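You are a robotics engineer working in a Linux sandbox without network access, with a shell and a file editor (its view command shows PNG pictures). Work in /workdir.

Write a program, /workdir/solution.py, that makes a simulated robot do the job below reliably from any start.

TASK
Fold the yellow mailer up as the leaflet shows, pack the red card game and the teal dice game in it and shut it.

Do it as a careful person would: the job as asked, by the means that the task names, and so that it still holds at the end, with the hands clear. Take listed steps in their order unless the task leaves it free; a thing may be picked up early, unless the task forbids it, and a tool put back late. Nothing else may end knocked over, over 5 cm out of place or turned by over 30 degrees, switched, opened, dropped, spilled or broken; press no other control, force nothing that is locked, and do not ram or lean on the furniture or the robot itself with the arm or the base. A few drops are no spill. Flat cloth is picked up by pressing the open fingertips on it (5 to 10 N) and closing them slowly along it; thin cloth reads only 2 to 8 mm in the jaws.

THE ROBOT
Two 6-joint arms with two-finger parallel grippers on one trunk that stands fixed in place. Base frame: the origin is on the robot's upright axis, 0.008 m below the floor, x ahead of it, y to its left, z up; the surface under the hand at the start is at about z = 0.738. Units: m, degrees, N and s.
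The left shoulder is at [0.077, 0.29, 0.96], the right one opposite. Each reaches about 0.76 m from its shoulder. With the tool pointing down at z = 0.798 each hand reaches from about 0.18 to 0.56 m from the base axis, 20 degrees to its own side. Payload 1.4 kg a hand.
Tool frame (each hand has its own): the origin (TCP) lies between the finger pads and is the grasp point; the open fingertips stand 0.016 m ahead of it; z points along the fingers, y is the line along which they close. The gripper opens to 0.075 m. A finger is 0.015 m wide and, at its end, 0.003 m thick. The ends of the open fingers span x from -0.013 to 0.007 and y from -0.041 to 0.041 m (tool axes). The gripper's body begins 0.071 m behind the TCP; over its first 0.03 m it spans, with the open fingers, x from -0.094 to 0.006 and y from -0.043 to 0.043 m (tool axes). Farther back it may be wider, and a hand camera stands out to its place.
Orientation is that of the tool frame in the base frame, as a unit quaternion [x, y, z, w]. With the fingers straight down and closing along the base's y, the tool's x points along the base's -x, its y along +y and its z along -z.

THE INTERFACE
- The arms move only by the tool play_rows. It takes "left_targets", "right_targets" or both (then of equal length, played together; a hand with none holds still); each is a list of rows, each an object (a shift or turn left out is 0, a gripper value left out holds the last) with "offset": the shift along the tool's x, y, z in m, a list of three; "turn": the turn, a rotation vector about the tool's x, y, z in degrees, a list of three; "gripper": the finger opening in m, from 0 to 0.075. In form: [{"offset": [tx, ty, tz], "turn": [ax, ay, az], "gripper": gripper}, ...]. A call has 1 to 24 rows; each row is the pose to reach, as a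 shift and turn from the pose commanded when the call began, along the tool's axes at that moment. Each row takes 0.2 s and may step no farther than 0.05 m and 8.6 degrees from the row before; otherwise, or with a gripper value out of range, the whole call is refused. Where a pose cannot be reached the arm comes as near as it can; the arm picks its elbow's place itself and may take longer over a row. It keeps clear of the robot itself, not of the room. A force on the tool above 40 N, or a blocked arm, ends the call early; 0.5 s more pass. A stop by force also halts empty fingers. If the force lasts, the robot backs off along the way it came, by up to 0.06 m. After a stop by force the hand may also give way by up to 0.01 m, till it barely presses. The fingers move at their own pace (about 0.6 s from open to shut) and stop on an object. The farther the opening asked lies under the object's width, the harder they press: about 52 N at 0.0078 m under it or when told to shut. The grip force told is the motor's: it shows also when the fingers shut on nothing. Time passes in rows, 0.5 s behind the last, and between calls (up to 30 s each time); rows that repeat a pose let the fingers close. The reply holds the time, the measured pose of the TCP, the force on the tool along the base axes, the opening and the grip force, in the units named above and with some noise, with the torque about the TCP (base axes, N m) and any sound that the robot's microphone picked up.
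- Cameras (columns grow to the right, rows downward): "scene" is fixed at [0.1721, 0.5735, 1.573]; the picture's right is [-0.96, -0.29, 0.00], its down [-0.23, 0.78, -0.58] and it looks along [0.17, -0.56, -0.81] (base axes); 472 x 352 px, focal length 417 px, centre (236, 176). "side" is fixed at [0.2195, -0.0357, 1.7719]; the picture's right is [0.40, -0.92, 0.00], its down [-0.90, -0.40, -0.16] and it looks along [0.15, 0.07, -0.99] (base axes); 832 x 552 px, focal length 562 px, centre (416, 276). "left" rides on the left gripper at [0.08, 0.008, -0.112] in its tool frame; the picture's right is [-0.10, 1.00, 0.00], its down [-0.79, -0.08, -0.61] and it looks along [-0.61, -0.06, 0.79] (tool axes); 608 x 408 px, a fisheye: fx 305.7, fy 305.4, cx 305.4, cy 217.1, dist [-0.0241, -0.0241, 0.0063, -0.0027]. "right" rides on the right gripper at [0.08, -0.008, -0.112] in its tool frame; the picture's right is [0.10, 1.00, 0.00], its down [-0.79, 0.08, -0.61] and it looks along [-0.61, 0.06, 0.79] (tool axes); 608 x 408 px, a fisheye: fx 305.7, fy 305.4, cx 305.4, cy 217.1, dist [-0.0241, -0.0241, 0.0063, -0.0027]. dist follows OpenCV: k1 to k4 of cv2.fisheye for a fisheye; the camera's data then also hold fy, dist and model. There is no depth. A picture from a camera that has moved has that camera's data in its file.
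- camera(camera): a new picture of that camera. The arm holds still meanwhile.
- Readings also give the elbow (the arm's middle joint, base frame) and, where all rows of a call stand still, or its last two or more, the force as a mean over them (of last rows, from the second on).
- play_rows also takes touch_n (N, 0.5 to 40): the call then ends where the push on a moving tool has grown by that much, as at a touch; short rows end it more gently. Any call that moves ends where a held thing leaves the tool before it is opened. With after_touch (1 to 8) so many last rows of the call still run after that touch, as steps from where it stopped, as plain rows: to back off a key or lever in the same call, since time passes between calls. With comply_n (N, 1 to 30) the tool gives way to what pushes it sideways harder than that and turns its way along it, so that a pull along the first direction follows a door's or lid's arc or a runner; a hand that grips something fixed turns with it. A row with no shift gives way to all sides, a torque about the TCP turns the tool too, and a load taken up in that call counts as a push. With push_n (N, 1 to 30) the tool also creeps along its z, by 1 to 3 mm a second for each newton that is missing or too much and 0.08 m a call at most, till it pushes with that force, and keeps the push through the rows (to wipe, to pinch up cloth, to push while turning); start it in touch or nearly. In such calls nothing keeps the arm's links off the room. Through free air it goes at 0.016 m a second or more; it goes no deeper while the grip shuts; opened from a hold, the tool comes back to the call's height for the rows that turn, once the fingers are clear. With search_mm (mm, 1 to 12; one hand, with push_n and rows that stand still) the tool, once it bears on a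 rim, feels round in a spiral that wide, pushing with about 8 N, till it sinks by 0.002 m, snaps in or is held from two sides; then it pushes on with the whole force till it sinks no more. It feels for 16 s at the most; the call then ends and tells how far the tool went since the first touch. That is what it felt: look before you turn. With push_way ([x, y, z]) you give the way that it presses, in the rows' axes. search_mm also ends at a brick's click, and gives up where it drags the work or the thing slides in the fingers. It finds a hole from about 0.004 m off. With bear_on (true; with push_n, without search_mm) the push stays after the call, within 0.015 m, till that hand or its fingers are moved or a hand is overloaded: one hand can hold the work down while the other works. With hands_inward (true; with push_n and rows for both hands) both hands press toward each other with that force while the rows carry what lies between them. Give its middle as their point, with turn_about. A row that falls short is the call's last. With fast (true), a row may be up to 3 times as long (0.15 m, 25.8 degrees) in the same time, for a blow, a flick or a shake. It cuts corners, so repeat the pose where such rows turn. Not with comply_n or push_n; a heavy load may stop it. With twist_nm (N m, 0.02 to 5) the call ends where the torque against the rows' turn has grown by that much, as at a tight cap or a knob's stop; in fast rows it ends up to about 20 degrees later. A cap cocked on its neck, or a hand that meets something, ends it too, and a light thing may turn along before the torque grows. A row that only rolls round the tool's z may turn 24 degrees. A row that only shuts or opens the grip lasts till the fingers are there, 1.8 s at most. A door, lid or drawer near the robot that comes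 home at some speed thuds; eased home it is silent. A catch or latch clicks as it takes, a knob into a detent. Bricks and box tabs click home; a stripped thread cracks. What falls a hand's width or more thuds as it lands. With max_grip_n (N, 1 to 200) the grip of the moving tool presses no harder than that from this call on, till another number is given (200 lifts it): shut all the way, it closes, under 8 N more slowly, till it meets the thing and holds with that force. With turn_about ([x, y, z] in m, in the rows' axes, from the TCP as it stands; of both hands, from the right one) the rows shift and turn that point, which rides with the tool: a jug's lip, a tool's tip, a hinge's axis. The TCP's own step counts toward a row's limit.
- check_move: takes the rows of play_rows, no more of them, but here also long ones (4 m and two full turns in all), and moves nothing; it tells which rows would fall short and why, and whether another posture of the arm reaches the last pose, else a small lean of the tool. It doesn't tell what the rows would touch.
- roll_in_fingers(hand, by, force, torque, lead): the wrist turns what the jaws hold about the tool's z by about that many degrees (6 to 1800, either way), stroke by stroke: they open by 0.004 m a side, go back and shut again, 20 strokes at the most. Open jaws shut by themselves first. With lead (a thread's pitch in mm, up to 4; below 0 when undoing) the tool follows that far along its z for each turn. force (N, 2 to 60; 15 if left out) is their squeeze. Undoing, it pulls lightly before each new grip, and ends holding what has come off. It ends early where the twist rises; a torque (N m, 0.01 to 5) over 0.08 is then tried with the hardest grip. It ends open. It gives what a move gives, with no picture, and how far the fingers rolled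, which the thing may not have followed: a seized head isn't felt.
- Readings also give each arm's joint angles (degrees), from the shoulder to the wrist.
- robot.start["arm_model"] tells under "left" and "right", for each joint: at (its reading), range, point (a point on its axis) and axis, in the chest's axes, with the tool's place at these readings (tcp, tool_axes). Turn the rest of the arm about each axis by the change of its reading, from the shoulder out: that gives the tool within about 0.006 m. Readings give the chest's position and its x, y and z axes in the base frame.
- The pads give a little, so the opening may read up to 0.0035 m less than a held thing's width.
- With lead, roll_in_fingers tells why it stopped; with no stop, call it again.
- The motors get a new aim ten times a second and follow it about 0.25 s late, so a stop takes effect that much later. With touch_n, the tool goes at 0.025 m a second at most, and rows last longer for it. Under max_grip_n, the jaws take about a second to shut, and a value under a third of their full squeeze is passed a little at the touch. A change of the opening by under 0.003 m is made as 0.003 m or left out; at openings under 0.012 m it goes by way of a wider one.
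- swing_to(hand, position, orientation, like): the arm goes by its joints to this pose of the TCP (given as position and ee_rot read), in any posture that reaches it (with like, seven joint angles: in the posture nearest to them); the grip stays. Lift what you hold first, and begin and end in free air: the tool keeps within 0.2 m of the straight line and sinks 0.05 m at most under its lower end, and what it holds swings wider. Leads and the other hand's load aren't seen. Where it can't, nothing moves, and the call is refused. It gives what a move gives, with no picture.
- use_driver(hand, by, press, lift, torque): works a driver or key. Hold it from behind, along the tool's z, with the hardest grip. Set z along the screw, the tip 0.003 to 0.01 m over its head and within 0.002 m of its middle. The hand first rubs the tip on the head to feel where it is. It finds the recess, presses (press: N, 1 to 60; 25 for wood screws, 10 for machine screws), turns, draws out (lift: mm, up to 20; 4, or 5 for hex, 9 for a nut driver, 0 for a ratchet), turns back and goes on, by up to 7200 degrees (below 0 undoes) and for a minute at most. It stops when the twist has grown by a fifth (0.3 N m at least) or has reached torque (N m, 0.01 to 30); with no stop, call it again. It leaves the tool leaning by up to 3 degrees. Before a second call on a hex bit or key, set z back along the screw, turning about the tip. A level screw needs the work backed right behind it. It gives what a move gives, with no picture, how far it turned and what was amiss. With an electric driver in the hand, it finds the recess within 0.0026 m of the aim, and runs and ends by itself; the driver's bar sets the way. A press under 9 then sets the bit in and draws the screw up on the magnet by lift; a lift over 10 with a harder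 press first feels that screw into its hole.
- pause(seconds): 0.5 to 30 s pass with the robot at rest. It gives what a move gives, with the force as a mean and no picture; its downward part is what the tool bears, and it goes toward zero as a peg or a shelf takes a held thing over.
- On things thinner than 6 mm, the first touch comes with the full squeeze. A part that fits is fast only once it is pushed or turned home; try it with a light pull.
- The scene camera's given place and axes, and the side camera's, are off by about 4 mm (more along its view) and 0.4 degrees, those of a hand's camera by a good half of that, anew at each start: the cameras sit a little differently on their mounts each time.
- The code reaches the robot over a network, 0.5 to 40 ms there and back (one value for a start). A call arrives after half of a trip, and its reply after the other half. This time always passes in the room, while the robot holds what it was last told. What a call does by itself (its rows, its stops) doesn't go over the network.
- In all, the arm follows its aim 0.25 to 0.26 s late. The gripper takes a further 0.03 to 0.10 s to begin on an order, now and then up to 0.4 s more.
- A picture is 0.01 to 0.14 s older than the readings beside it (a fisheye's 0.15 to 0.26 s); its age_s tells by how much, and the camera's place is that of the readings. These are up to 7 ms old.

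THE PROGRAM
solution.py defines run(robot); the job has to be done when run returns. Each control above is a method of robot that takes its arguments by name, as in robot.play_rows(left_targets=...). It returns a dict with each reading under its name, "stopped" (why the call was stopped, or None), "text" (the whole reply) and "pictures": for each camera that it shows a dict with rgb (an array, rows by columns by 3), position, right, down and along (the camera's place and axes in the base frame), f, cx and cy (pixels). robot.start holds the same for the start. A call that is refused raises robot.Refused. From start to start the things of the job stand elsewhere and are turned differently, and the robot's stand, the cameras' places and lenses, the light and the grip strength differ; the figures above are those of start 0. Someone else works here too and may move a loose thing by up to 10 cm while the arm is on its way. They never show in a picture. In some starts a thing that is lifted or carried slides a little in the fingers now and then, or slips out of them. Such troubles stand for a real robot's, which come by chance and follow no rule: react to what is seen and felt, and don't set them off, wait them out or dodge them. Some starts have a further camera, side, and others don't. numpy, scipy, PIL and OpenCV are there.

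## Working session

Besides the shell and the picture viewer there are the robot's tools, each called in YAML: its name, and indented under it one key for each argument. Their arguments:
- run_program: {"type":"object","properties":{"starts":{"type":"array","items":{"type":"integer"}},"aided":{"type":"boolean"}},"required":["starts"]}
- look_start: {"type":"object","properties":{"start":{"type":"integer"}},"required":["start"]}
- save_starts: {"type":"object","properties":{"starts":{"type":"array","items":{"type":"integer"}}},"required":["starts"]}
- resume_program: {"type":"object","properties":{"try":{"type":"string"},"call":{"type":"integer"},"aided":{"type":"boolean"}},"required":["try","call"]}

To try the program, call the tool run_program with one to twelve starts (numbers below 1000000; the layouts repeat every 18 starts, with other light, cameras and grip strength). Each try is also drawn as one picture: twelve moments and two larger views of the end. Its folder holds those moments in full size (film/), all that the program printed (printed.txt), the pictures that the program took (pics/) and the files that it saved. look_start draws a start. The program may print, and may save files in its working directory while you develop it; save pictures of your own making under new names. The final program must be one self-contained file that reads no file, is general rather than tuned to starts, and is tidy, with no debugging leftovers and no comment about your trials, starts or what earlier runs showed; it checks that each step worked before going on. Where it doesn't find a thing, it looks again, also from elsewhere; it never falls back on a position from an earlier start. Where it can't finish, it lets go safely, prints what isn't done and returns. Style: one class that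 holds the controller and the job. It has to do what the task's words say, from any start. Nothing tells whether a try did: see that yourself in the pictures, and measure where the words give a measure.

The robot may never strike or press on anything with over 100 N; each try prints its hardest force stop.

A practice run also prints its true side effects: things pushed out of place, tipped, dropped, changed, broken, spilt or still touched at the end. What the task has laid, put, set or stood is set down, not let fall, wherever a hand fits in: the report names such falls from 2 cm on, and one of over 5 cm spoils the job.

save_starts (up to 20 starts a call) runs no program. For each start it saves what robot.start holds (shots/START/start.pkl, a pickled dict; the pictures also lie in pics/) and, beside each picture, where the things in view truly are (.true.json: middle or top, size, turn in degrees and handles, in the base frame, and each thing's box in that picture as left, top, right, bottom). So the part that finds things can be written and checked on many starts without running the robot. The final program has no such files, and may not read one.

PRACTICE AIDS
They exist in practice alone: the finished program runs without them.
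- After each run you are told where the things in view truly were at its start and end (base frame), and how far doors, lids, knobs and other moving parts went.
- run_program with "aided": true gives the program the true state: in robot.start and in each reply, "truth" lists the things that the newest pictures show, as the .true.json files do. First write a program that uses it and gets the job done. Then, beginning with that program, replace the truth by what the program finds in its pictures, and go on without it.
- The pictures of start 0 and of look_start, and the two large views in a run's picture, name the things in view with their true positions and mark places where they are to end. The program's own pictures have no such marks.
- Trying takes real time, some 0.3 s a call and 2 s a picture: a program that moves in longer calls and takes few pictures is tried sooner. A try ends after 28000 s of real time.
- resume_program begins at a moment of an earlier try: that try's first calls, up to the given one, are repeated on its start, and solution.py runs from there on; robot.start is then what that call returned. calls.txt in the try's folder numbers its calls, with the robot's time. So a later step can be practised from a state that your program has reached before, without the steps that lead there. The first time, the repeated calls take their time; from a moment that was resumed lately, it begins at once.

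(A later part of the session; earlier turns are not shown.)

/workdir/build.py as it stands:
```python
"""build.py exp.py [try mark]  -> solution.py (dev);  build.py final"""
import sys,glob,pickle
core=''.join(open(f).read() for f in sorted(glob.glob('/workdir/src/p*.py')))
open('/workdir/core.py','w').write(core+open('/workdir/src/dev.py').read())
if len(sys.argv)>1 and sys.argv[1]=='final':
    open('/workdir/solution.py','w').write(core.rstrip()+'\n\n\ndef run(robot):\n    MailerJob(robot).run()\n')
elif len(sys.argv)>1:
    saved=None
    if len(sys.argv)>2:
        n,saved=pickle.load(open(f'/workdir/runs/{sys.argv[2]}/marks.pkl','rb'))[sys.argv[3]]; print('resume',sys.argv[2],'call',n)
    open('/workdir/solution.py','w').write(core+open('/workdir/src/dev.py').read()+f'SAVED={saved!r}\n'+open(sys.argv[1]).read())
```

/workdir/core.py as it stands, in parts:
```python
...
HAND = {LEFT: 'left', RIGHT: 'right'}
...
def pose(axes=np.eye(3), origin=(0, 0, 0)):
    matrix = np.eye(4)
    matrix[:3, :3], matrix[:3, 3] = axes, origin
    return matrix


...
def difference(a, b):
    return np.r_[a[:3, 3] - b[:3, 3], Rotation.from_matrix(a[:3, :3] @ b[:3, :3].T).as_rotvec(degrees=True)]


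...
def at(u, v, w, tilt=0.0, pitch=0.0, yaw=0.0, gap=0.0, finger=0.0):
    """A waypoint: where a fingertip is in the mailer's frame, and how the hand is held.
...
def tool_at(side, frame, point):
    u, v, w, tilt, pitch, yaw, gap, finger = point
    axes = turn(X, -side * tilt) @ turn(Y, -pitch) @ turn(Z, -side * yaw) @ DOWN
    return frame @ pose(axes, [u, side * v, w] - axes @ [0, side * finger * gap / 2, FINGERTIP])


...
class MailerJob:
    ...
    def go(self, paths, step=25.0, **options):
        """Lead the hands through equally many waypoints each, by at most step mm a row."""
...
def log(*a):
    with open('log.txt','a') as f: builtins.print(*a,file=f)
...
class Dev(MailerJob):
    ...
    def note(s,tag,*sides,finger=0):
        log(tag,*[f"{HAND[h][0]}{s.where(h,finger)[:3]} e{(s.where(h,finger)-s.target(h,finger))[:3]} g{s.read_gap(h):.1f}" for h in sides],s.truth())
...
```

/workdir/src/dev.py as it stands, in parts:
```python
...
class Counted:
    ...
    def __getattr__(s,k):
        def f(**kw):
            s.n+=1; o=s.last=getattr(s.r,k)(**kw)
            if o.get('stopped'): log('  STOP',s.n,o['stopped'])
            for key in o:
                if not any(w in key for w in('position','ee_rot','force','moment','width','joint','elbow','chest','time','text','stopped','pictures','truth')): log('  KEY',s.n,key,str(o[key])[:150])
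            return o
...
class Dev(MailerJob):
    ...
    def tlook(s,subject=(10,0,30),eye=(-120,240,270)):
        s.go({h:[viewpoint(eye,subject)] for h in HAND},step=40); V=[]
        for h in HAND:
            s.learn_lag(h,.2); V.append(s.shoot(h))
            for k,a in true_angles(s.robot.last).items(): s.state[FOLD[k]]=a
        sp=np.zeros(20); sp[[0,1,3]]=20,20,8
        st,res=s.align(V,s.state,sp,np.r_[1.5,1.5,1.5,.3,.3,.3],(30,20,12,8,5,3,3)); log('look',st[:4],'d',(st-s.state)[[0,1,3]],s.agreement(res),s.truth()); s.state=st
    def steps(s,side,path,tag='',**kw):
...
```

run_program:
  starts: [1,3,6,8,11,17]
  aided: true

```text
start 1: the program ran to its end; ended at 78 s after 63 calls; force stops 0; side effects: none; picture: runs/012_start1/film.png
truly, at the start (base frame, m): yellow mailer middle [0.399, 0.039, 0.741], turned -83.0 degrees; red card game middle [0.463, 0.343, 0.751], turned -125.0 degrees; yellow mailer inside top [0.403, 0.04, 0.743], turned -83.0 degrees; teal dice game middle [0.468, -0.292, 0.752], turned -99.0 degrees; yellow mailer right front ear middle [0.321, -0.089, 0.741], turned to -0.0 degrees (shut 90.0, open 0.0); yellow mailer right wall top middle [0.417, -0.115, 0.741], turned to 0.0 degrees (shut 90.0, open 0.0); yellow mailer right outer wall middle [0.413, -0.083, 0.741], turned to 0.0 degrees (shut 90.0, open 0.0); yellow mailer right inner wall middle [0.421, -0.147, 0.741], turned to 0.0 degrees (shut 90.0, open 0.0); yellow mailer left front ear middle [0.293, 0.146, 0.741], turned to -0.0 degrees (shut 90.0, open 0.0); yellow mailer front wall middle [0.306, 0.028, 0.741], turned to 0.0 degrees (shut 90.0, open 0.0); yellow mailer left outer wall middle [0.384, 0.162, 0.741], turned to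 0.0 degrees (shut 90.0, open 0.0); yellow mailer left wall top middle [0.38, 0.194, 0.741], turned to 0.0 degrees (shut 90.0, open 0.0); yellow mailer left inner wall middle [0.376, 0.226, 0.741], turned to 0.0 degrees (shut 90.0, open 0.0); yellow mailer right back ear middle [0.504, -0.067, 0.741], turned to 0.0 degrees (shut 90.0, open 0.0); yellow mailer left back ear middle [0.476, 0.168, 0.741], turned to 0.0 degrees (shut 90.0, open 0.0); yellow mailer back wall middle [0.492, 0.05, 0.741], turned to -0.0 degrees (shut 90.0, open 0.0)
truly, at the end (base frame, m): yellow mailer middle [0.401, 0.036, 0.741], turned -83.0 degrees; red card game middle [0.463, 0.343, 0.751], turned -125.0 degrees; yellow mailer inside top [0.405, 0.036, 0.743], turned -83.0 degrees; teal dice game middle [0.468, -0.292, 0.752], turned -99.0 degrees; yellow mailer left front ear middle [0.296, 0.142, 0.741], turned to 0.0 degrees (shut 90.0, open 0.0); yellow mailer right front ear middle [0.324, -0.093, 0.741], turned to 0.0 degrees (shut 90.0, open 0.0); yellow mailer left outer wall middle [0.387, 0.158, 0.741], turned to 0.0 degrees (shut 90.0, open 0.0); yellow mailer left wall top middle [0.383, 0.19, 0.741], turned to -0.0 degrees (shut 90.0, open 0.0); yellow mailer right outer wall middle [0.416, -0.086, 0.741], turned to 0.0 degrees (shut 90.0, open 0.0); yellow mailer right wall top middle [0.42, -0.119, 0.741], turned to -0.0 degrees (shut 90.0, open 0.0); yellow mailer left inner wall middle [0.379, 0.223, 0.741], turned to -0.0 degrees (shut 90.0, open 0.0); yellow mailer right inner wall middle [0.424, -0.151, 0.741], turned to -0.0 degrees (shut 90.0, open 0.0); yellow mailer front wall middle [0.309, 0.025, 0.741], turned to 0.0 degrees (shut 90.0, open 0.0); yellow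 mailer left back ear middle [0.479, 0.164, 0.741], turned to 0.0 degrees (shut 90.0, open 0.0); yellow mailer right back ear middle [0.507, -0.071, 0.741], turned to 0.0 degrees (shut 90.0, open 0.0); yellow mailer back wall middle [0.494, 0.047, 0.741], turned to -0.0 degrees (shut 90.0, open 0.0)
truly, parts that move: yellow mailer right front ear turns from 90 (shut) to 0 (open) degrees: -0 at the start, -0 to -0 on the way, 0 at the end; yellow mailer right wall top turns from 90 (shut) to 0 (open) degrees: 0 at the start, 0 to 0 on the way, -0 at the end; yellow mailer right outer wall turns from 90 (shut) to 0 (open) degrees: 0 at the start, 0 to 0 on the way, 0 at the end; yellow mailer right inner wall turns from 90 (shut) to 0 (open) degrees: 0 at the start, 0 to 0 on the way, -0 at the end; yellow mailer left front ear turns from 90 (shut) to 0 (open) degrees: -0 at the start, -0 to -0 on the way, 0 at the end; yellow mailer front wall turns from 90 (shut) to 0 (open) degrees: 0 at the start, 0 to 0 on the way, 0 at the end; yellow mailer left outer wall turns from 90 (shut) to 0 (open) degrees: 0 at the start, 0 to 0 on the way, 0 at the end; yellow mailer left wall top turns from 90 (shut) to 0 (open) degrees: 0 at the start, 0 to 0 on the way, -0 at the end

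start 3: the program ran to its end; ended at 80 s after 61 calls; force stops 0; side effects: none; picture: runs/012_start3/film.png
truly, at the start (base frame, m): yellow mailer middle [0.369, -0.066, 0.733], turned -104.0 degrees; red card game middle [0.392, 0.307, 0.743], turned 127.0 degrees; yellow mailer inside top [0.372, -0.067, 0.735], turned -104.0 degrees; teal dice game middle [0.482, -0.372, 0.744], turned -94.0 degrees; yellow mailer left front ear middle [0.307, 0.071, 0.733], turned to -0.0 degrees (shut 90.0, open 0.0); yellow mailer right outer wall middle [0.339, -0.186, 0.733], turned to 0.0 degrees (shut 90.0, open 0.0); yellow mailer right wall top middle [0.332, -0.218, 0.733], turned to 0.0 degrees (shut 90.0, open 0.0); yellow mailer left outer wall middle [0.398, 0.053, 0.733], turned to 0.0 degrees (shut 90.0, open 0.0); yellow mailer right back ear middle [0.43, -0.203, 0.733], turned to 0.0 degrees (shut 90.0, open 0.0); yellow mailer left wall top middle [0.405, 0.085, 0.733], turned to 0.0 degrees (shut 90.0, open 0.0); yellow mailer right inner wall middle [0.324, -0.249, 0.733], turned to 0.0 degrees (shut 90.0, open 0.0); yellow mailer left inner wall middle [0.413, 0.117, 0.733], turned to 0.0 degrees (shut 90.0, open 0.0); yellow mailer right front ear middle [0.251, -0.159, 0.733], turned to -0.0 degrees (shut 90.0, open 0.0); yellow mailer front wall middle [0.278, -0.044, 0.733], turned to 0.0 degrees (shut 90.0, open 0.0); yellow mailer back wall middle [0.46, -0.088, 0.733], turned to -0.0 degrees (shut 90.0, open 0.0); yellow mailer left back ear middle [0.486, 0.027, 0.733], turned to 0.0 degrees (shut 90.0, open 0.0)
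truly, at the end (base frame, m): yellow mailer middle [0.387, -0.047, 0.733], turned -103.0 degrees; red card game middle [0.392, 0.307, 0.743], turned 127.0 degrees; yellow mailer inside top [0.391, -0.048, 0.735], turned -103.0 degrees; teal dice game middle [0.482, -0.372, 0.744], turned -94.0 degrees; yellow mailer left front ear middle [0.325, 0.09, 0.733], turned to 0.0 degrees (shut 90.0, open 0.0); yellow mailer right front ear middle [0.27, -0.141, 0.733], turned to 0.0 degrees (shut 90.0, open 0.0); yellow mailer left outer wall middle [0.416, 0.072, 0.733], turned to 0.0 degrees (shut 90.0, open 0.0); yellow mailer right outer wall middle [0.359, -0.167, 0.733], turned to 0.0 degrees (shut 90.0, open 0.0); yellow mailer right wall top middle [0.351, -0.199, 0.733], turned to -0.0 degrees (shut 90.0, open 0.0); yellow mailer left wall top middle [0.424, 0.104, 0.733], turned to -0.0 degrees (shut 90.0, open 0.0); yellow mailer right inner wall middle [0.344, -0.23, 0.733], turned to -0.0 degrees (shut 90.0, open 0.0); yellow mailer left inner wall middle [0.431, 0.136, 0.733], turned to -0.0 degrees (shut 90.0, open 0.0); yellow mailer front wall middle [0.297, -0.025, 0.733], turned to 0.0 degrees (shut 90.0, open 0.0); yellow mailer left back ear middle [0.505, 0.047, 0.733], turned to 0.0 degrees (shut 90.0, open 0.0); yellow mailer right back ear middle [0.449, -0.184, 0.733], turned to 0.0 degrees (shut 90.0, open 0.0); yellow mailer back wall middle [0.478, -0.069, 0.733], turned to -0.0 degrees (shut 90.0, open 0.0)
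truly, parts that move: yellow mailer left front ear turns from 90 (shut) to 0 (open) degrees: -0 at the start, -0 to -0 on the way, 0 at the end; yellow mailer right outer wall turns from 90 (shut) to 0 (open) degrees: 0 at the start, 0 to 0 on the way, 0 at the end; yellow mailer right wall top turns from 90 (shut) to 0 (open) degrees: 0 at the start, 0 to 0 on the way, -0 at the end; yellow mailer left outer wall turns from 90 (shut) to 0 (open) degrees: 0 at the start, 0 to 0 on the way, 0 at the end; yellow mailer right back ear turns from 90 (shut) to 0 (open) degrees: 0 at the start, 0 to 0 on the way, 0 at the end; yellow mailer left wall top turns from 90 (shut) to 0 (open) degrees: 0 at the start, 0 to 0 on the way, -0 at the end; yellow mailer right inner wall turns from 90 (shut) to 0 (open) degrees: 0 at the start, 0 to 0 on the way, -0 at the end; yellow mailer left inner wall turns from 90 (shut) to 0 (open) degrees: 0 at the start, 0 to 0 on the way, -0 at the end

start 6: the program ran to its end; ended at 80 s after 61 calls; force stops 0; side effects: none; picture: runs/012_start6/film.png
truly, at the start (base frame, m): yellow mailer middle [0.453, -0.159, 0.727], turned -103.0 degrees; red card game middle [0.563, 0.219, 0.736], turned -160.0 degrees; yellow mailer inside top [0.456, -0.16, 0.728], turned -103.0 degrees; teal dice game middle [0.493, -0.415, 0.737], turned -110.0 degrees; yellow mailer right inner wall middle [0.411, -0.343, 0.727], turned to 0.0 degrees (shut 90.0, open 0.0); yellow mailer right wall top middle [0.419, -0.311, 0.727], turned to 0.0 degrees (shut 90.0, open 0.0); yellow mailer right front ear middle [0.337, -0.255, 0.727], turned to -0.0 degrees (shut 90.0, open 0.0); yellow mailer right outer wall middle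 [0.426, -0.279, 0.727], turned to 0.0 degrees (shut 90.0, open 0.0); yellow mailer right back ear middle [0.517, -0.295, 0.727], turned to 0.0 degrees (shut 90.0, open 0.0)
truly, at the end (base frame, m): yellow mailer middle [0.451, -0.114, 0.727], turned -100.0 degrees; red card game middle [0.563, 0.219, 0.736], turned -160.0 degrees; yellow mailer inside top [0.455, -0.115, 0.728], turned -100.0 degrees; teal dice game middle [0.493, -0.415, 0.737], turned -110.0 degrees; yellow mailer left front ear middle [0.38, 0.019, 0.727], turned to 0.0 degrees (shut 90.0, open 0.0); yellow mailer right front ear middle [0.339, -0.215, 0.727], turned to 0.0 degrees (shut 90.0, open 0.0); yellow mailer left outer wall middle [0.472, 0.007, 0.727], turned to 0.0 degrees (shut 90.0, open 0.0); yellow mailer left wall top middle [0.478, 0.04, 0.727], turned to -0.0 degrees (shut 90.0, open 0.0); yellow mailer right outer wall middle [0.429, -0.235, 0.727], turned to 0.0 degrees (shut 90.0, open 0.0); yellow mailer right wall top middle [0.424, -0.267, 0.727], turned to -0.0 degrees (shut 90.0, open 0.0); yellow mailer left inner wall middle [0.483, 0.071, 0.727], turned to -0.0 degrees (shut 90.0, open 0.0); yellow mailer right inner wall middle [0.418, -0.299, 0.727], turned to -0.0 degrees (shut 90.0, open 0.0); yellow mailer front wall middle [0.359, -0.098, 0.727], turned to 0.0 degrees (shut 90.0, open 0.0); yellow mailer left back ear middle [0.562, -0.013, 0.727], turned to 0.0 degrees (shut 90.0, open 0.0); yellow mailer right back ear middle [0.521, -0.247, 0.727], turned to 0.0 degrees (shut 90.0, open 0.0); yellow mailer back wall middle [0.543, -0.13, 0.727], turned to 0.0 degrees (shut 90.0, open 0.0)
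truly, parts that move: yellow mailer right inner wall turns from 90 (shut) to 0 (open) degrees: 0 at the start, 0 to 0 on the way, -0 at the end; yellow mailer right wall top turns from 90 (shut) to 0 (open) degrees: 0 at the start, 0 to 0 on the way, -0 at the end; yellow mailer right front ear turns from 90 (shut) to 0 (open) degrees: -0 at the start, -0 to -0 on the way, 0 at the end; yellow mailer right outer wall turns from 90 (shut) to 0 (open) degrees: 0 at the start, 0 to 0 on the way, 0 at the end; yellow mailer right back ear turns from 90 (shut) to 0 (open) degrees: 0 at the start, 0 to 0 on the way, 0 at the end; yellow mailer left inner wall turns from 90 (shut) to 0 (open) degrees: 0 at the start, 0 to 0 on the way, -0 at the end; yellow mailer left front ear turns from 90 (shut) to 0 (open) degrees: -0 at the start, -0 to -0 on the way, 0 at the end; yellow mailer left wall top turns from 90 (shut) to 0 (open) degrees: 0 at the start, 0 to 0 on the way, -0 at the end

start 8: the program ran to its end; ended at 76 s after 60 calls; force stops 0; side effects: none; picture: runs/012_start8/film.png
truly, at the start (base frame, m): yellow mailer middle [0.33, 0.031, 0.738], turned -100.0 degrees; red card game middle [0.386, 0.392, 0.748], turned 81.0 degrees; yellow mailer inside top [0.334, 0.03, 0.74], turned -100.0 degrees; teal dice game middle [0.393, -0.289, 0.749], turned -88.0 degrees; yellow mailer right wall top middle [0.303, -0.123, 0.738], turned to 0.0 degrees (shut 90.0, open 0.0); yellow mailer right outer wall middle [0.309, -0.09, 0.738], turned to 0.0 degrees (shut 90.0, open 0.0); yellow mailer right inner wall middle [0.297, -0.154, 0.738], turned to 0.0 degrees (shut 90.0, open 0.0); yellow mailer right back ear middle [0.4, -0.102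, 0.738], turned to 0.0 degrees (shut 90.0, open 0.0); yellow mailer right front ear middle [0.219, -0.07, 0.738], turned to -0.0 degrees (shut 90.0, open 0.0); yellow mailer left front ear middle [0.26, 0.164, 0.738], turned to -0.0 degrees (shut 90.0, open 0.0); yellow mailer left outer wall middle [0.351, 0.152, 0.738], turned to 0.0 degrees (shut 90.0, open 0.0); yellow mailer left wall top middle [0.357, 0.184, 0.738], turned to 0.0 degrees (shut 90.0, open 0.0); yellow mailer left inner wall middle [0.363, 0.216, 0.738], turned to 0.0 degrees (shut 90.0, open 0.0); yellow mailer front wall middle [0.238, 0.047, 0.738], turned to 0.0 degrees (shut 90.0, open 0.0); yellow mailer back wall middle [0.422, 0.015, 0.738], turned to -0.0 degrees (shut 90.0, open 0.0); yellow mailer left back ear middle [0.442, 0.132, 0.738], turned to 0.0 degrees (shut 90.0, open 0.0)
truly, at the end (base frame, m): yellow mailer middle [0.35, 0.029, 0.738], turned -100.0 degrees; red card game middle [0.386, 0.392, 0.748], turned 81.0 degrees; yellow mailer inside top [0.354, 0.028, 0.74], turned -100.0 degrees; teal dice game middle [0.393, -0.289, 0.749], turned -88.0 degrees; yellow mailer right front ear middle [0.238, -0.072, 0.738], turned to 0.0 degrees (shut 90.0, open 0.0); yellow mailer left front ear middle [0.28, 0.162, 0.738], turned to 0.0 degrees (shut 90.0, open 0.0); yellow mailer right outer wall middle [0.328, -0.092, 0.738], turned to 0.0 degrees (shut 90.0, open 0.0); yellow mailer right wall top middle [0.322, -0.125, 0.738], turned to -0.0 degrees (shut 90.0, open 0.0); yellow mailer left outer wall middle [0.372, 0.15, 0.738], turned to 0.0 degrees (shut 90.0, open 0.0); yellow mailer left wall top middle [0.378, 0.182, 0.738], turned to -0.0 degrees (shut 90.0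, open 0.0); yellow mailer right inner wall middle [0.317, -0.157, 0.738], turned to -0.0 degrees (shut 90.0, open 0.0); yellow mailer left inner wall middle [0.384, 0.214, 0.738], turned to -0.0 degrees (shut 90.0, open 0.0); yellow mailer front wall middle [0.258, 0.045, 0.738], turned to -0.0 degrees (shut 90.0, open 0.0); yellow mailer right back ear middle [0.42, -0.104, 0.738], turned to 0.0 degrees (shut 90.0, open 0.0); yellow mailer left back ear middle [0.462, 0.129, 0.738], turned to 0.0 degrees (shut 90.0, open 0.0); yellow mailer back wall middle [0.442, 0.012, 0.738], turned to 0.0 degrees (shut 90.0, open 0.0)
truly, parts that move: yellow mailer right wall top turns from 90 (shut) to 0 (open) degrees: 0 at the start, 0 to 0 on the way, -0 at the end; yellow mailer right outer wall turns from 90 (shut) to 0 (open) degrees: 0 at the start, 0 to 0 on the way, 0 at the end; yellow mailer right inner wall turns from 90 (shut) to 0 (open) degrees: 0 at the start, 0 to 0 on the way, -0 at the end; yellow mailer right back ear turns from 90 (shut) to 0 (open) degrees: 0 at the start, 0 to 0 on the way, 0 at the end; yellow mailer right front ear turns from 90 (shut) to 0 (open) degrees: -0 at the start, -0 to -0 on the way, 0 at the end; yellow mailer left front ear turns from 90 (shut) to 0 (open) degrees: -0 at the start, -0 to -0 on the way, 0 at the end; yellow mailer left outer wall turns from 90 (shut) to 0 (open) degrees: 0 at the start, 0 to 0.1 on the way, 0 at the end; yellow mailer left wall top turns from 90 (shut) to 0 (open) degrees: 0 at the start, 0 to 0 on the way, -0 at the end

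start 11: the program ran to its end; ended at 68 s after 60 calls; force stops 0; side effects: none; picture: runs/012_start11/film.png
truly, at the start (base frame, m): yellow mailer middle [0.329, 0.039, 0.74], turned -86.0 degrees; red card game middle [0.442, 0.376, 0.75], turned -137.0 degrees; yellow mailer inside top [0.333, 0.04, 0.742], turned -86.0 degrees; teal dice game middle [0.388, -0.253, 0.751], turned -73.0 degrees; yellow mailer left outer wall middle [0.321, 0.162, 0.74], turned to 0.0 degrees (shut 90.0, open 0.0); yellow mailer left wall top middle [0.319, 0.195, 0.74], turned to 0.0 degrees (shut 90.0, open 0.0); yellow mailer left back ear middle [0.413, 0.164, 0.74], turned to 0.0 degrees (shut 90.0, open 0.0); yellow mailer left inner wall middle [0.316, 0.227, 0.74], turned to 0.0 degrees (shut 90.0, open 0.0); yellow mailer left front ear middle [0.229, 0.151, 0.74], turned to -0.0 degrees (shut 90.0, open 0.0); yellow mailer right front ear middle [0.245, -0.085, 0.74], turned to -0.0 degrees (shut 90.0, open 0.0); yellow mailer right outer wall middle [0.337, -0.083, 0.74], turned to 0.0 degrees (shut 90.0, open 0.0); yellow mailer back wall middle [0.423, 0.046, 0.74], turned to -0.0 degrees (shut 90.0, open 0.0); yellow mailer right wall top middle [0.34, -0.116, 0.74], turned to 0.0 degrees (shut 90.0, open 0.0); yellow mailer front wall middle [0.236, 0.033, 0.74], turned to 0.0 degrees (shut 90.0, open 0.0); yellow mailer left lid wing middle [0.509, 0.156, 0.74], turned to 0.0 degrees (shut 90.0, open 0.0); yellow mailer right inner wall middle [0.342, -0.148, 0.74], turned to 0.0 degrees (shut 90.0, open 0.0)
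truly, at the end (base frame, m): yellow mailer middle [0.35, 0.034, 0.74], turned -85.0 degrees; red card game middle [0.442, 0.376, 0.75], turned -137.0 degrees; yellow mailer inside top [0.354, 0.034, 0.742], turned -85.0 degrees; teal dice game middle [0.388, -0.253, 0.751], turned -73.0 degrees; yellow mailer left front ear middle [0.249, 0.145, 0.74], turned to 0.0 degrees (shut 90.0, open 0.0); yellow mailer right front ear middle [0.268, -0.091, 0.74], turned to 0.0 degrees (shut 90.0, open 0.0); yellow mailer left outer wall middle [0.341, 0.157, 0.74], turned to 0.0 degrees (shut 90.0, open 0.0); yellow mailer left wall top middle [0.338, 0.189, 0.74], turned to -0.0 degrees (shut 90.0, open 0.0); yellow mailer right outer wall middle [0.36, -0.089, 0.74], turned to 0.0 degrees (shut 90.0, open 0.0); yellow mailer right wall top middle [0.362, -0.121, 0.74], turned to 0.0 degrees (shut 90.0, open 0.0); yellow mailer left inner wall middle [0.335, 0.222, 0.74], turned to -0.0 degrees (shut 90.0, open 0.0); yellow mailer right inner wall middle [0.365, -0.154, 0.74], turned to -0.0 degrees (shut 90.0, open 0.0); yellow mailer front wall middle [0.257, 0.027, 0.74], turned to 0.0 degrees (shut 90.0, open 0.0); yellow mailer left back ear middle [0.433, 0.159, 0.74], turned to 0.0 degrees (shut 90.0, open 0.0); yellow mailer right back ear middle [0.451, -0.077, 0.74], turned to 0.0 degrees (shut 90.0, open 0.0); yellow mailer back wall middle [0.444, 0.041, 0.74], turned to 0.0 degrees (shut 90.0, open 0.0)
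truly, parts that move: yellow mailer left outer wall turns from 90 (shut) to 0 (open) degrees: 0 at the start, 0 to 0 on the way, 0 at the end; yellow mailer left wall top turns from 90 (shut) to 0 (open) degrees: 0 at the start, 0 to 0 on the way, -0 at the end; yellow mailer left back ear turns from 90 (shut) to 0 (open) degrees: 0 at the start, 0 to 0 on the way, 0 at the end; yellow mailer left inner wall turns from 90 (shut) to 0 (open) degrees: 0 at the start, 0 to 0 on the way, -0 at the end; yellow mailer left front ear turns from 90 (shut) to 0 (open) degrees: -0 at the start, -0 to -0 on the way, 0 at the end; yellow mailer right front ear turns from 90 (shut) to 0 (open) degrees: -0 at the start, -0 to -0 on the way, 0 at the end; yellow mailer right outer wall turns from 90 (shut) to 0 (open) degrees: 0 at the start, 0 to 0 on the way, 0 at the end; yellow mailer back wall turns from 90 (shut) to 0 (open) degrees: -0 at the start, -0 to -0 on the way, 0 at the end

start 17: the program ran to its end; ended at 78 s after 61 calls; force stops 0; side effects: none; picture: runs/012_start17/film.png
truly, at the start (base frame, m): yellow mailer middle [0.345, -0.143, 0.735], turned -96.0 degrees; red card game middle [0.391, 0.204, 0.744], turned -30.0 degrees; yellow mailer inside top [0.349, -0.143, 0.736], turned -96.0 degrees; teal dice game middle [0.336, -0.41, 0.745], turned -85.0 degrees; yellow mailer left front ear middle [0.265, -0.015, 0.735], turned to -0.0 degrees (shut 90.0, open 0.0); yellow mailer right wall top middle [0.329, -0.298, 0.735], turned to 0.0 degrees (shut 90.0, open 0.0); yellow mailer right outer wall middle [0.333, -0.265, 0.735], turned to 0.0 degrees (shut 90.0, open 0.0); yellow mailer right inner wall middle [0.326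, -0.33, 0.735], turned to 0.0 degrees (shut 90.0, open 0.0); yellow mailer left wall top middle [0.361, 0.012, 0.735], turned to 0.0 degrees (shut 90.0, open 0.0); yellow mailer left outer wall middle [0.357, -0.02, 0.735], turned to 0.0 degrees (shut 90.0, open 0.0); yellow mailer left inner wall middle [0.364, 0.045, 0.735], turned to 0.0 degrees (shut 90.0, open 0.0); yellow mailer right front ear middle [0.241, -0.251, 0.735], turned to -0.0 degrees (shut 90.0, open 0.0); yellow mailer right back ear middle [0.425, -0.27, 0.735], turned to 0.0 degrees (shut 90.0, open 0.0); yellow mailer front wall middle [0.252, -0.133, 0.735], turned to 0.0 degrees (shut 90.0, open 0.0); yellow mailer left back ear middle [0.449, -0.034, 0.735], turned to 0.0 degrees (shut 90.0, open 0.0); yellow mailer back wall middle [0.438, -0.152, 0.735], turned to -0.0 degrees (shut 90.0, open 0.0)
truly, at the end (base frame, m): yellow mailer middle [0.388, -0.087, 0.735], turned -93.0 degrees; red card game middle [0.391, 0.204, 0.744], turned -30.0 degrees; yellow mailer inside top [0.392, -0.087, 0.736], turned -93.0 degrees; teal dice game middle [0.336, -0.41, 0.745], turned -85.0 degrees; yellow mailer left front ear middle [0.303, 0.037, 0.735], turned to 0.0 degrees (shut 90.0, open 0.0); yellow mailer right front ear middle [0.289, -0.199, 0.735], turned to 0.0 degrees (shut 90.0, open 0.0); yellow mailer right outer wall middle [0.381, -0.209, 0.735], turned to 0.0 degrees (shut 90.0, open 0.0); yellow mailer left outer wall middle [0.396, 0.036, 0.735], turned to 0.0 degrees (shut 90.0, open 0.0); yellow mailer right wall top middle [0.379, -0.242, 0.735], turned to -0.0 degrees (shut 90.0, open 0.0); yellow mailer left wall top middle [0.398, 0.069, 0.735], turned to -0.0 degrees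 (shut 90.0, open 0.0); yellow mailer right inner wall middle [0.377, -0.274, 0.735], turned to -0.0 degrees (shut 90.0, open 0.0); yellow mailer left inner wall middle [0.4, 0.101, 0.735], turned to -0.0 degrees (shut 90.0, open 0.0); yellow mailer front wall middle [0.295, -0.081, 0.735], turned to 0.0 degrees (shut 90.0, open 0.0); yellow mailer right back ear middle [0.473, -0.21, 0.735], turned to 0.0 degrees (shut 90.0, open 0.0); yellow mailer left back ear middle [0.487, 0.026, 0.735], turned to 0.0 degrees (shut 90.0, open 0.0); yellow mailer back wall middle [0.482, -0.092, 0.735], turned to -0.0 degrees (shut 90.0, open 0.0)
truly, parts that move: yellow mailer left front ear turns from 90 (shut) to 0 (open) degrees: -0 at the start, -0 to -0 on the way, 0 at the end; yellow mailer right wall top turns from 90 (shut) to 0 (open) degrees: 0 at the start, 0 to 0 on the way, -0 at the end; yellow mailer right outer wall turns from 90 (shut) to 0 (open) degrees: 0 at the start, 0 to 0 on the way, 0 at the end; yellow mailer right inner wall turns from 90 (shut) to 0 (open) degrees: 0 at the start, 0 to 0 on the way, -0 at the end; yellow mailer left wall top turns from 90 (shut) to 0 (open) degrees: 0 at the start, 0 to 0 on the way, -0 at the end; yellow mailer left outer wall turns from 90 (shut) to 0 (open) degrees: 0 at the start, 0 to 0 on the way, 0 at the end; yellow mailer left inner wall turns from 90 (shut) to 0 (open) degrees: 0 at the start, 0 to 0 on the way, -0 at the end; yellow mailer right front ear turns from 90 (shut) to 0 (open) degrees: -0 at the start, -0 to -0 on the way, 0 at the end
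```

```bash
cd /workdir && head -30 runs/012_start1/log.txt | cut -c1-190; for s in 3 6 8 11 17; do grep -E "^(fit.*4$|free|settled|pressed|dragged|hold|look)|KEY|STOP" runs/012_start$s/log.txt | cut -c1-150|head -8; grep front runs/012_start$s/log.txt | head -2 | cut -c1-100; done
```

```text
  KEY 4 taken 
  KEY 5 taken 
fit [0. 0.] [399.9  40.2 739.1   8.2] 0
  KEY 7 taken 
  KEY 8 taken 
  KEY 10 taken 
  KEY 11 taken 
  KEY 13 taken 
  KEY 14 taken 
  KEY 16 taken 
  KEY 17 taken 
  KEY 19 taken 
  KEY 20 taken 
  KEY 22 taken 
  KEY 23 taken 
fit [1.2 0.8 1.3 0.8 1.1 1.2 2.3 1.4 1.2 0.9 1.2 0.6 1.8 1. ] [398.6  42.4 742.    7.2] 4
  L [ 0.1 -0.1 -1.1  1.7  0.6 -1.8 -0.9  1.3 -2.2  1.1  7.2  2.1 -0.2  2.6 -0.1 -0.   0.2] 
  R [-0.1 -0.4  0.4 -0.1 -1.2  2.1  0.9 -1.3  2.2  1.4  7.7  2.9  1.7  0.8 -0.1  0.2 -0.2]
== MARK cal call 23 t 19.4 M[399.  39. 741.] 7 t0 
  KEY 25 taken 
  KEY 26 taken 
look [397.   42.8 742.    7. ] d [-1.6  0.4 -0.1] (np.float64(0.8388429752066116), np.int64(406)) M[399.  39. 741.] 7 t0 
free l[28.3 70.4 33.2] e[-1.8  0.4  0.2] g0.0 r[30.3 68.4 32.7] e[ 0.3 -1.6 -0.3] g0.0 M[399.  39. 741.] 7 t0 
settled l[27.7 71.8 30.9] e[-2.3  1.8 -2.1] g0.0 r[29.3 69.1 32.4] e[-0.7 -0.9 -0.6] g0.0 M[399.  39. 741.] 7 t0 
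pressed l[26.9 71.1  3.7] e[-3.1  1.1 10.7] g0.0 r[27.8 68.7  5.3] e[-2.2 -1.3 12.3] g0.0 M[399.  39. 741.] 7 t0 
dragged l[25.6 69.5  4.5] e[ 2.7  0.3 11.5] g0.0 r[27.5 68.7  7.1] e[14.4 -1.7 14.1] g0.0 M[399.  39. 741.] 7 t0 
  KEY 35 taken 
  KEY 36 taken 
look [397.3  42.3 742.    7. ] d [12.3 -0.5  3.9] (np.float64(0.8167006109979633), np.int64(401)) M[399.  39. 741.] 7 t0 
== MARK drag call 36 t 35.3 M[399.  39. 741.] 7 t0 
  KEY 4 taken 
  KEY 5 taken 
  KEY 7 taken 
  KEY 8 taken 
  KEY 10 taken 
  KEY 11 taken 
  KEY 13 taken 
  KEY 14 taken 
  front l[-138.1   41.     5.5] e[-20.1   1.    8.5] g0.0 M[387. -48. 733.] -13 t0 
  front l[-123.2   40.1   10.7] e[-8.   0.1 -2.5] g0.0 M[387. -48. 733.] -13 t0 
  KEY 4 taken 
  KEY 5 taken 
  KEY 7 taken 
  KEY 8 taken 
  KEY 10 taken 
  KEY 11 taken 
  KEY 13 taken 
  KEY 14 taken 
  front l[-136.2   40.6    6. ] e[-18.2   0.6   9. ] g0.0 M[ 450. -115.  727.] -10 t0 
  front l[-121.5   40.7   12.4] e[-6.3  0.8 -0.8] g0.0 M[ 450. -115.  727.] -10 t0 
  KEY 4 taken 
  KEY 5 taken 
  KEY 7 taken 
  KEY 8 taken 
  KEY 10 taken 
  KEY 11 taken 
  KEY 13 taken 
  KEY 14 taken 
  front r[-136.5   40.9   75.9] e[0. 0. 0.] g0.0 M[350.  29. 738.] -10 t0 
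  front r[-136.5   40.9   75.9] e[0. 0. 0.] g0.0 M[350.  29. 738.] -10 t0 
  KEY 4 taken 
  KEY 5 taken 
  KEY 7 taken 
  KEY 8 taken 
  KEY 10 taken 
  KEY 11 taken 
  KEY 13 taken 
  KEY 14 taken 
  front r[-140.4   39.4   58.8] e[0. 0. 0.] g0.0 M[348.  38. 740.] 4 t0 
  front r[-140.4   39.4   58.8] e[0. 0. 0.] g0.0 M[348.  38. 740.] 4 t0 
  KEY 4 taken 
  KEY 5 taken 
  KEY 7 taken 
  KEY 8 taken 
  KEY 10 taken 
  KEY 11 taken 
  KEY 13 taken 
  KEY 14 taken 
  front l[-138.2   41.4    6. ] e[-20.2   1.4   9. ] g0.0 M[388. -88. 735.] -4 t0 
  front l[-121.9   44.    11.2] e[-6.6  4.  -2. ] g0.0 M[388. -88. 735.] -4 t0 
```

```bash
cd /workdir && sed -i "s/'pictures','truth')): log/'pictures','truth','taken')): log/; s/s.agreement(res),s.truth/'%.2f %d'%s.agreement(res),s.truth/" src/dev.py; for s in 1 3 8 17; do echo "--$s"; grep -v taken runs/012_start$s/log.txt | sed -n '2p;7,17p' | cut -c1-170; done
```

```text
--1
fit [1.2 0.8 1.3 0.8 1.1 1.2 2.3 1.4 1.2 0.9 1.2 0.6 1.8 1. ] [398.6  42.4 742.    7.2] 4
free l[28.3 70.4 33.2] e[-1.8  0.4  0.2] g0.0 r[30.3 68.4 32.7] e[ 0.3 -1.6 -0.3] g0.0 M[399.  39. 741.] 7 t0 
settled l[27.7 71.8 30.9] e[-2.3  1.8 -2.1] g0.0 r[29.3 69.1 32.4] e[-0.7 -0.9 -0.6] g0.0 M[399.  39. 741.] 7 t0 
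pressed l[26.9 71.1  3.7] e[-3.1  1.1 10.7] g0.0 r[27.8 68.7  5.3] e[-2.2 -1.3 12.3] g0.0 M[399.  39. 741.] 7 t0 
dragged l[25.6 69.5  4.5] e[ 2.7  0.3 11.5] g0.0 r[27.5 68.7  7.1] e[14.4 -1.7 14.1] g0.0 M[399.  39. 741.] 7 t0 
look [397.3  42.3 742.    7. ] d [12.3 -0.5  3.9] (np.float64(0.8167006109979633), np.int64(401)) M[399.  39. 741.] 7 t0 
== MARK drag call 36 t 35.3 M[399.  39. 741.] 7 t0 
hold r[-140.3   40.5   -3.3] e[-0.3  0.5 -0.3] g0.0 l[24.3 72.7  4.8] e[-0.8 -2.3 22.8] g0.0 M[401.  37. 741.] 7 t0 
  front r[-135.2   40.6   -3.7] e[-17.2   0.6  -0.7] g0.0 M[401.  37. 741.] 7 t0 
  front r[-135.    42.9    3.7] e[-19.7   2.9  -9.5] g0.0 M[401.  37. 741.] 7 t0 
  front r[-111.7   36.9   24.6] e[-2.4 -3.1 -0.4] g0.0 M[401.  37. 741.] 7 t0 
  front r[-102.8   37.9   34.1] e[-2.1 -2.1  0.2] g0.0 M[401.  37. 741.] 7 t0 
--3
fit [1.5 0.7 0.8 0.9 1.  1.  1.2 2.  0.4 0.4 1.1 0.7 1.1 1.2] [368.  -67.8 732.4 -14. ] 4
free l[32.3 69.2 34.9] e[ 2.3 -0.8  1.9] g0.0 r[29.4 69.3 33.1] e[-0.6 -0.7  0.1] g0.0 M[369. -66. 733.] -14 t0 
settled l[28.8 69.3 32.5] e[-1.2 -0.7 -0.5] g0.0 r[29.5 69.3 33.2] e[-0.5 -0.7  0.2] g0.0 M[369. -66. 733.] -14 t0 
pressed l[29.3 67.7  6.4] e[-0.7 -2.3 13.4] g0.0 r[26.6 69.4  3.7] e[-3.4 -0.6 10.7] g0.0 M[369. -66. 733.] -14 t0 
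dragged l[40.2 84.1  6.7] e[ 3.2 -8.2 13.7] g0.0 r[37.6 53.1  3.6] e[-9.2  5.7 10.6] g0.0 M[380. -56. 733.] -14 t0 
look [381.2 -55.5 732.4 -13.7] d [-3.8 -5.5 -3.5] (np.float64(0.98068669527897), np.int64(457)) M[381. -54. 733.] -13 t0 
== MARK drag call 36 t 37.2 M[381. -54. 733.] -13 t0 
hold l[-140.3   39.8    6.1] e[-0.3 -0.2  9.1] g0.0 r[26.3 68.   4.7] e[ 1.3 -7.  22.7] g0.0 M[387. -48. 733.] -13 t0 
  front l[-138.1   41.     5.5] e[-20.1   1.    8.5] g0.0 M[387. -48. 733.] -13 t0 
  front l[-123.2   40.1   10.7] e[-8.   0.1 -2.5] g0.0 M[387. -48. 733.] -13 t0 
  front l[-112.7   36.7   23.3] e[-3.4 -3.3 -1.7] g0.0 M[387. -48. 733.] -13 t0 
  front l[-103.6   37.2   32.8] e[-2.9 -2.8 -1.1] g0.0 M[387. -48. 733.] -13 t0 
--8
fit [0.8 0.6 0.7 0.7 0.6 1.  1.4 1.2 0.7 0.7 0.5 0.8 1.4 1.1] [325.4  25.3 738.1 -10.6] 3
free l[29.7 69.7 33. ] e[-0.3 -0.3 -0. ] g0.0 r[30.9 67.4 34. ] e[ 0.9 -2.6  1. ] g0.0 M[330.  31. 738.] -10 t0 
settled l[30.4 69.5 32.7] e[ 0.4 -0.5 -0.3] g0.0 r[31.4 72.1 33.5] e[1.4 2.1 0.5] g0.0 M[330.  31. 738.] -10 t0 
pressed l[29.3 67.9  5.9] e[-0.8 -2.1 12.9] g0.0 r[32.6 69.2  5.3] e[ 2.6 -0.8 12.3] g0.0 M[330.  31. 738.] -10 t0 
dragged l[49.4 71.6  4.5] e[-24.8  -9.6  11.5] g0.0 r[70.2 50.5  5. ] e[-13.7  -8.   12. ] g0.0 M[345.  29. 738.] -10 t0 
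look [344.3  24.5 738.1 -10.6] d [-30.4  -2.1  -4. ] (np.float64(0.9684873949579832), np.int64(461)) M[350.  29. 738.] -10 t0 
== MARK drag call 36 t 36.3 M[350.  29. 738.] -10 t0 
  KEY 37 right hand out of reach, approached as far as the arm can row 9 (row 9: the arm would meet the robot's body; short by 0.005 m and 1.0 degrees)
  KEY 38 right hand out of reach, approached as far as the arm can row 1 (row 1: the arm would meet the robot's body; short by 0.005 m and 0.0 degrees)
hold r[-136.6   40.9   75.9] e[0. 0. 0.] g0.0 l[28.5 75.2 59.5] e[0. 0. 0.] g0.0 M[350.  29. 738.] -10 t0 
  KEY 39 right hand out of reach, approached as far as the arm can row 1 (row 1: the arm would meet the robot's body; short by 0.011 m and 1.0 degrees)
  front r[-136.5   40.9   75.9] e[0. 0. 0.] g0.0 M[350.  29. 738.] -10 t0 
--17
fit [1.  0.9 1.2 1.2 1.5 1.3 1.1 1.4 0.5 0.6 0.8 0.5 1.1 1.5] [ 340.3 -134.5  733.6   -5.3] 3
free l[31.2 69.4 34.1] e[ 1.2 -0.6  1.1] g0.0 r[31.9 70.1 33. ] e[1.9 0.1 0. ] g0.0 M[ 345. -143.  735.] -6 t0 
settled l[30.1 71.2 32.2] e[ 0.1  1.2 -0.8] g0.0 r[30.9 69.4 33.4] e[ 0.9 -0.6  0.4] g0.0 M[ 345. -143.  735.] -6 t0 
pressed l[29.9 69.3  7. ] e[-0.1 -0.7 14. ] g0.0 r[29.7 69.6  4.3] e[-0.3 -0.4 11.3] g0.0 M[ 345. -143.  735.] -6 t0 
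dragged l[ 69.5 133.8   7.4] e[  5.9 -11.9  14.4] g0.0 r[74.2  0.7  5.1] e[ 0.8  6.7 12.1] g0.0 M[387. -89. 735.] -4 t0 
look [382.6 -78.4 733.6  -3. ] d [ -2.4 -13.   -1.9] (np.float64(0.9707724425887265), np.int64(465)) M[388. -88. 735.] -4 t0 
== MARK drag call 36 t 36.6 M[388. -88. 735.] -4 t0 
hold l[-140.5   40.4    6.6] e[-0.5  0.4  9.6] g0.0 r[24.5 74.   5.8] e[-0.5 -0.9 23.8] g0.0 M[388. -88. 735.] -4 t0 
  front l[-138.2   41.4    6. ] e[-20.2   1.4   9. ] g0.0 M[388. -88. 735.] -4 t0 
  front l[-121.9   44.    11.2] e[-6.6  4.  -2. ] g0.0 M[388. -88. 735.] -4 t0 
  front l[-111.3   37.4   24.1] e[-2.1 -2.6 -0.9] g0.0 M[388. -87. 735.] -4 t0 
  front l[-101.6   38.5   32.9] e[-0.8 -1.5 -1. ] g0.0 M[388. -87. 735.] -4 t0 
```

View /workdir/runs/012_start3/film.png

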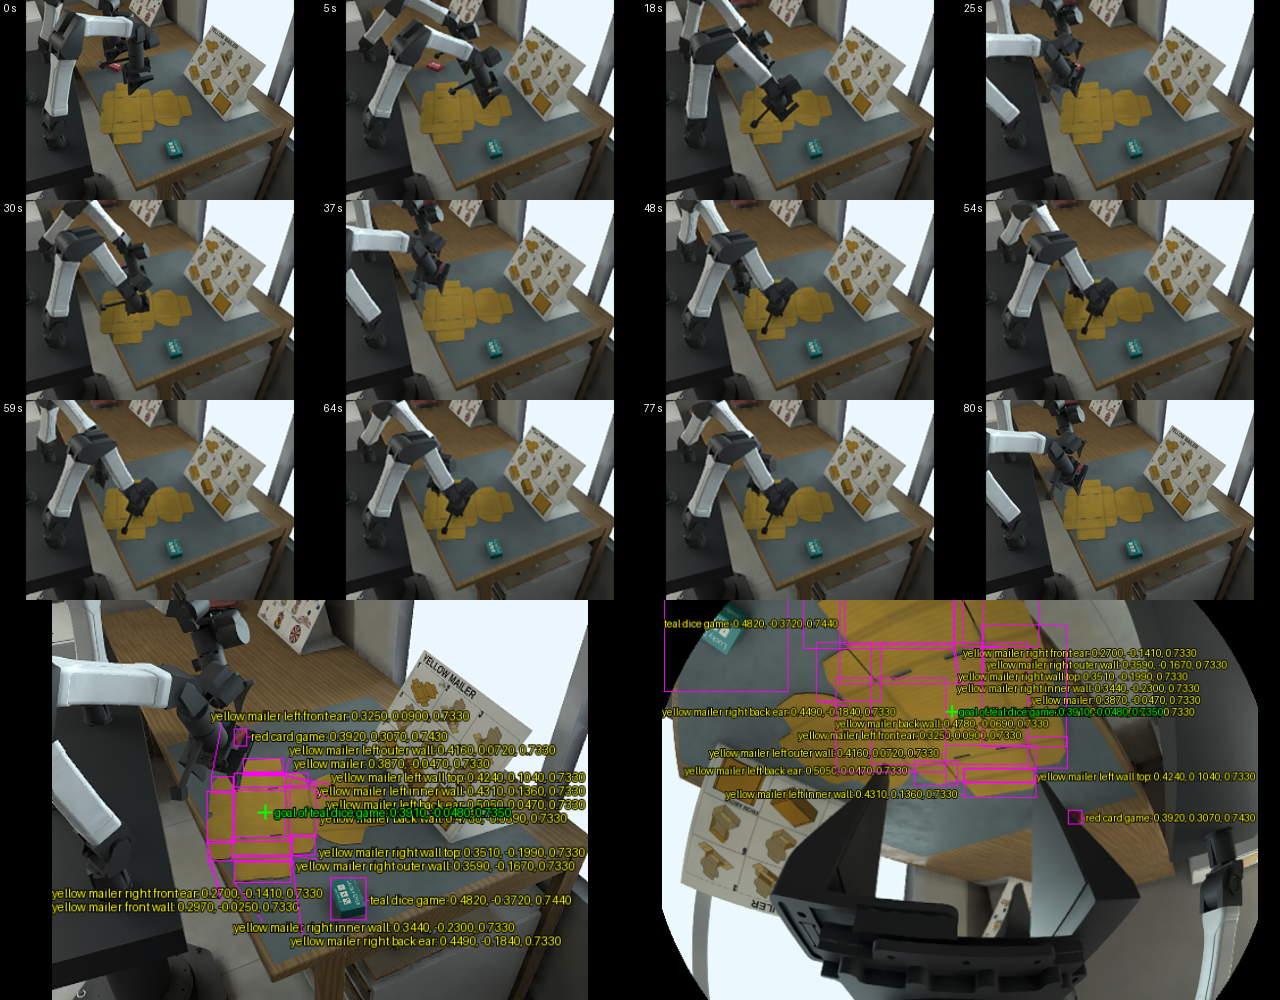

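```bash
cd /workdir && cat > e2.py <<'E'
import re
def experiment(j):
    D=[]
    j.go({1:[at(-30,300,200,20,15,30)],-1:[at(30,75,100,20,5,60)]})
    for name,o in (('p12',(15,12,90)),('p0',(15,0,90)),('nat',(10,20,0))):
        for y in (150,60,-30):
            out=[]
            for w in (0,70,160):
                rows=[]
                for x in (350,100):
                    T=tool_at(-1,pose(origin=[0,0,730]),at(x,y,w,*o)); d=difference(np.linalg.inv(j.command[-1])@T,np.eye(4)); rows.append({'offset':(d[:3]/1000).tolist(),'turn':d[3:].tolist()})
                r=j.robot.check_move(right_targets=rows); m=re.search(r'row 2[^;]*; short by ([\d.]+)',r['text'])
                out.append((round(100+1000*float(m.group(1))),m.group(0)[-32:-16]) if m else r['text'][-250:])
            log(name,y,out)
    for h in HAND:
        j.go({-h:[at(-30,250,200,20,15,30)],h:[at(30,75,100,20,5,60)]})
        for o in ((35,5,60),(10,12,90),(20,20,0),(50,0,0)):
            p=at(20,50,0,*o); j.go({h:[p+at(0,0,30)]})
            for d in ((0,0,-6),(0,0,-16),(8,0,-16),(-8,0,-16),(0,8,-16),(0,-8,-16)):
                j.go({h:[p+at(*d)]*3},step=12); D.append((h,o,d,j.command[h],j.reading))
                if h==1 and d[:2]==(0,0): j.note(f"{o} {j.reading[HAND[h]+'_mean force']}",h)
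            j.go({h:[p+at(0,0,30)]})
    pickle.dump(D,open('D.pkl','wb'))
E
python build.py e2.py 012_start3 drag
```

```text
resume 012_start3 call 36
```

resume_program:
  try: "012_start3"
  call: 36
  aided: true

```text
start 3: the program ran to its end; ended at 135 s after 94 calls; force stops 0; side effects: none; picture: runs/013_start3/film.png
truly, at the start (base frame, m): yellow mailer middle [0.369, -0.066, 0.733], turned -104.0 degrees; red card game middle [0.392, 0.307, 0.743], turned 127.0 degrees; yellow mailer inside top [0.372, -0.067, 0.735], turned -104.0 degrees; teal dice game middle [0.482, -0.372, 0.744], turned -94.0 degrees; yellow mailer left front ear middle [0.307, 0.071, 0.733], turned to -0.0 degrees (shut 90.0, open 0.0); yellow mailer right outer wall middle [0.339, -0.186, 0.733], turned to 0.0 degrees (shut 90.0, open 0.0); yellow mailer right wall top middle [0.332, -0.218, 0.733], turned to 0.0 degrees (shut 90.0, open 0.0); yellow mailer left outer wall middle [0.398, 0.053, 0.733], turned to 0.0 degrees (shut 90.0, open 0.0); yellow mailer right back ear middle [0.43, -0.203, 0.733], turned to 0.0 degrees (shut 90.0, open 0.0); yellow mailer left wall top middle [0.405, 0.085, 0.733], turned to 0.0 degrees (shut 90.0, open 0.0); yellow mailer right inner wall middle [0.324, -0.249, 0.733], turned to 0.0 degrees (shut 90.0, open 0.0); yellow mailer left inner wall middle [0.413, 0.117, 0.733], turned to 0.0 degrees (shut 90.0, open 0.0); yellow mailer right front ear middle [0.251, -0.159, 0.733], turned to -0.0 degrees (shut 90.0, open 0.0); yellow mailer front wall middle [0.278, -0.044, 0.733], turned to 0.0 degrees (shut 90.0, open 0.0); yellow mailer back wall middle [0.46, -0.088, 0.733], turned to -0.0 degrees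 (shut 90.0, open 0.0); yellow mailer left back ear middle [0.486, 0.027, 0.733], turned to 0.0 degrees (shut 90.0, open 0.0)
truly, at the end (base frame, m): yellow mailer middle [0.43, -0.041, 0.733], turned -104.0 degrees; red card game middle [0.392, 0.307, 0.743], turned 127.0 degrees; yellow mailer inside top [0.434, -0.042, 0.735], turned -104.0 degrees; teal dice game middle [0.482, -0.372, 0.744], turned -94.0 degrees; yellow mailer right outer wall middle [0.4, -0.16, 0.733], turned to 0.0 degrees (shut 90.0, open 0.0); yellow mailer right front ear middle [0.311, -0.133, 0.733], turned to 0.0 degrees (shut 90.0, open 0.0); yellow mailer right wall top middle [0.392, -0.192, 0.733], turned to -0.0 degrees (shut 90.0, open 0.0); yellow mailer front wall middle [0.34, -0.018, 0.733], turned to 0.0 degrees (shut 90.0, open 0.0); yellow mailer right inner wall middle [0.384, -0.223, 0.733], turned to -0.0 degrees (shut 90.0, open 0.0); yellow mailer right back ear middle [0.49, -0.178, 0.733], turned to 0.0 degrees (shut 90.0, open 0.0); yellow mailer back wall middle [0.521, -0.064, 0.733], turned to -0.0 degrees (shut 90.0, open 0.0); yellow mailer left outer wall middle [0.46, 0.078, 0.733], turned to 0.0 degrees (shut 90.0, open 0.0); yellow mailer left front ear middle [0.37, 0.097, 0.733], turned to 0.0 degrees (shut 90.0, open 0.0); yellow mailer right lid wing middle [0.586, -0.188, 0.733], turned to 0.0 degrees (shut 90.0, open 0.0); yellow mailer left inner wall middle [0.476, 0.142, 0.733], turned to -0.0 degrees (shut 90.0, open 0.0); yellow mailer lid middle [0.61, -0.086, 0.733], turned to 0.0 degrees (shut 90.0, open 0.0)
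truly, parts that move: yellow mailer left front ear turns from 90 (shut) to 0 (open) degrees: -0 at the start, -0 to -0 on the way, 0 at the end; yellow mailer right outer wall turns from 90 (shut) to 0 (open) degrees: 0 at the start, 0 to 0 on the way, 0 at the end; yellow mailer right wall top turns from 90 (shut) to 0 (open) degrees: 0 at the start, 0 to 0 on the way, -0 at the end; yellow mailer left outer wall turns from 90 (shut) to 0 (open) degrees: 0 at the start, 0 to 0 on the way, 0 at the end; yellow mailer right back ear turns from 90 (shut) to 0 (open) degrees: 0 at the start, 0 to 0 on the way, 0 at the end; yellow mailer left wall top turns from 90 (shut) to 0 (open) degrees: 0 at the start, 0 to 0 on the way, -0 at the end; yellow mailer right inner wall turns from 90 (shut) to 0 (open) degrees: 0 at the start, 0 to 0 on the way, -0 at the end; yellow mailer left inner wall turns from 90 (shut) to 0 (open) degrees: 0 at the start, 0 to 0 on the way, -0 at the end
```

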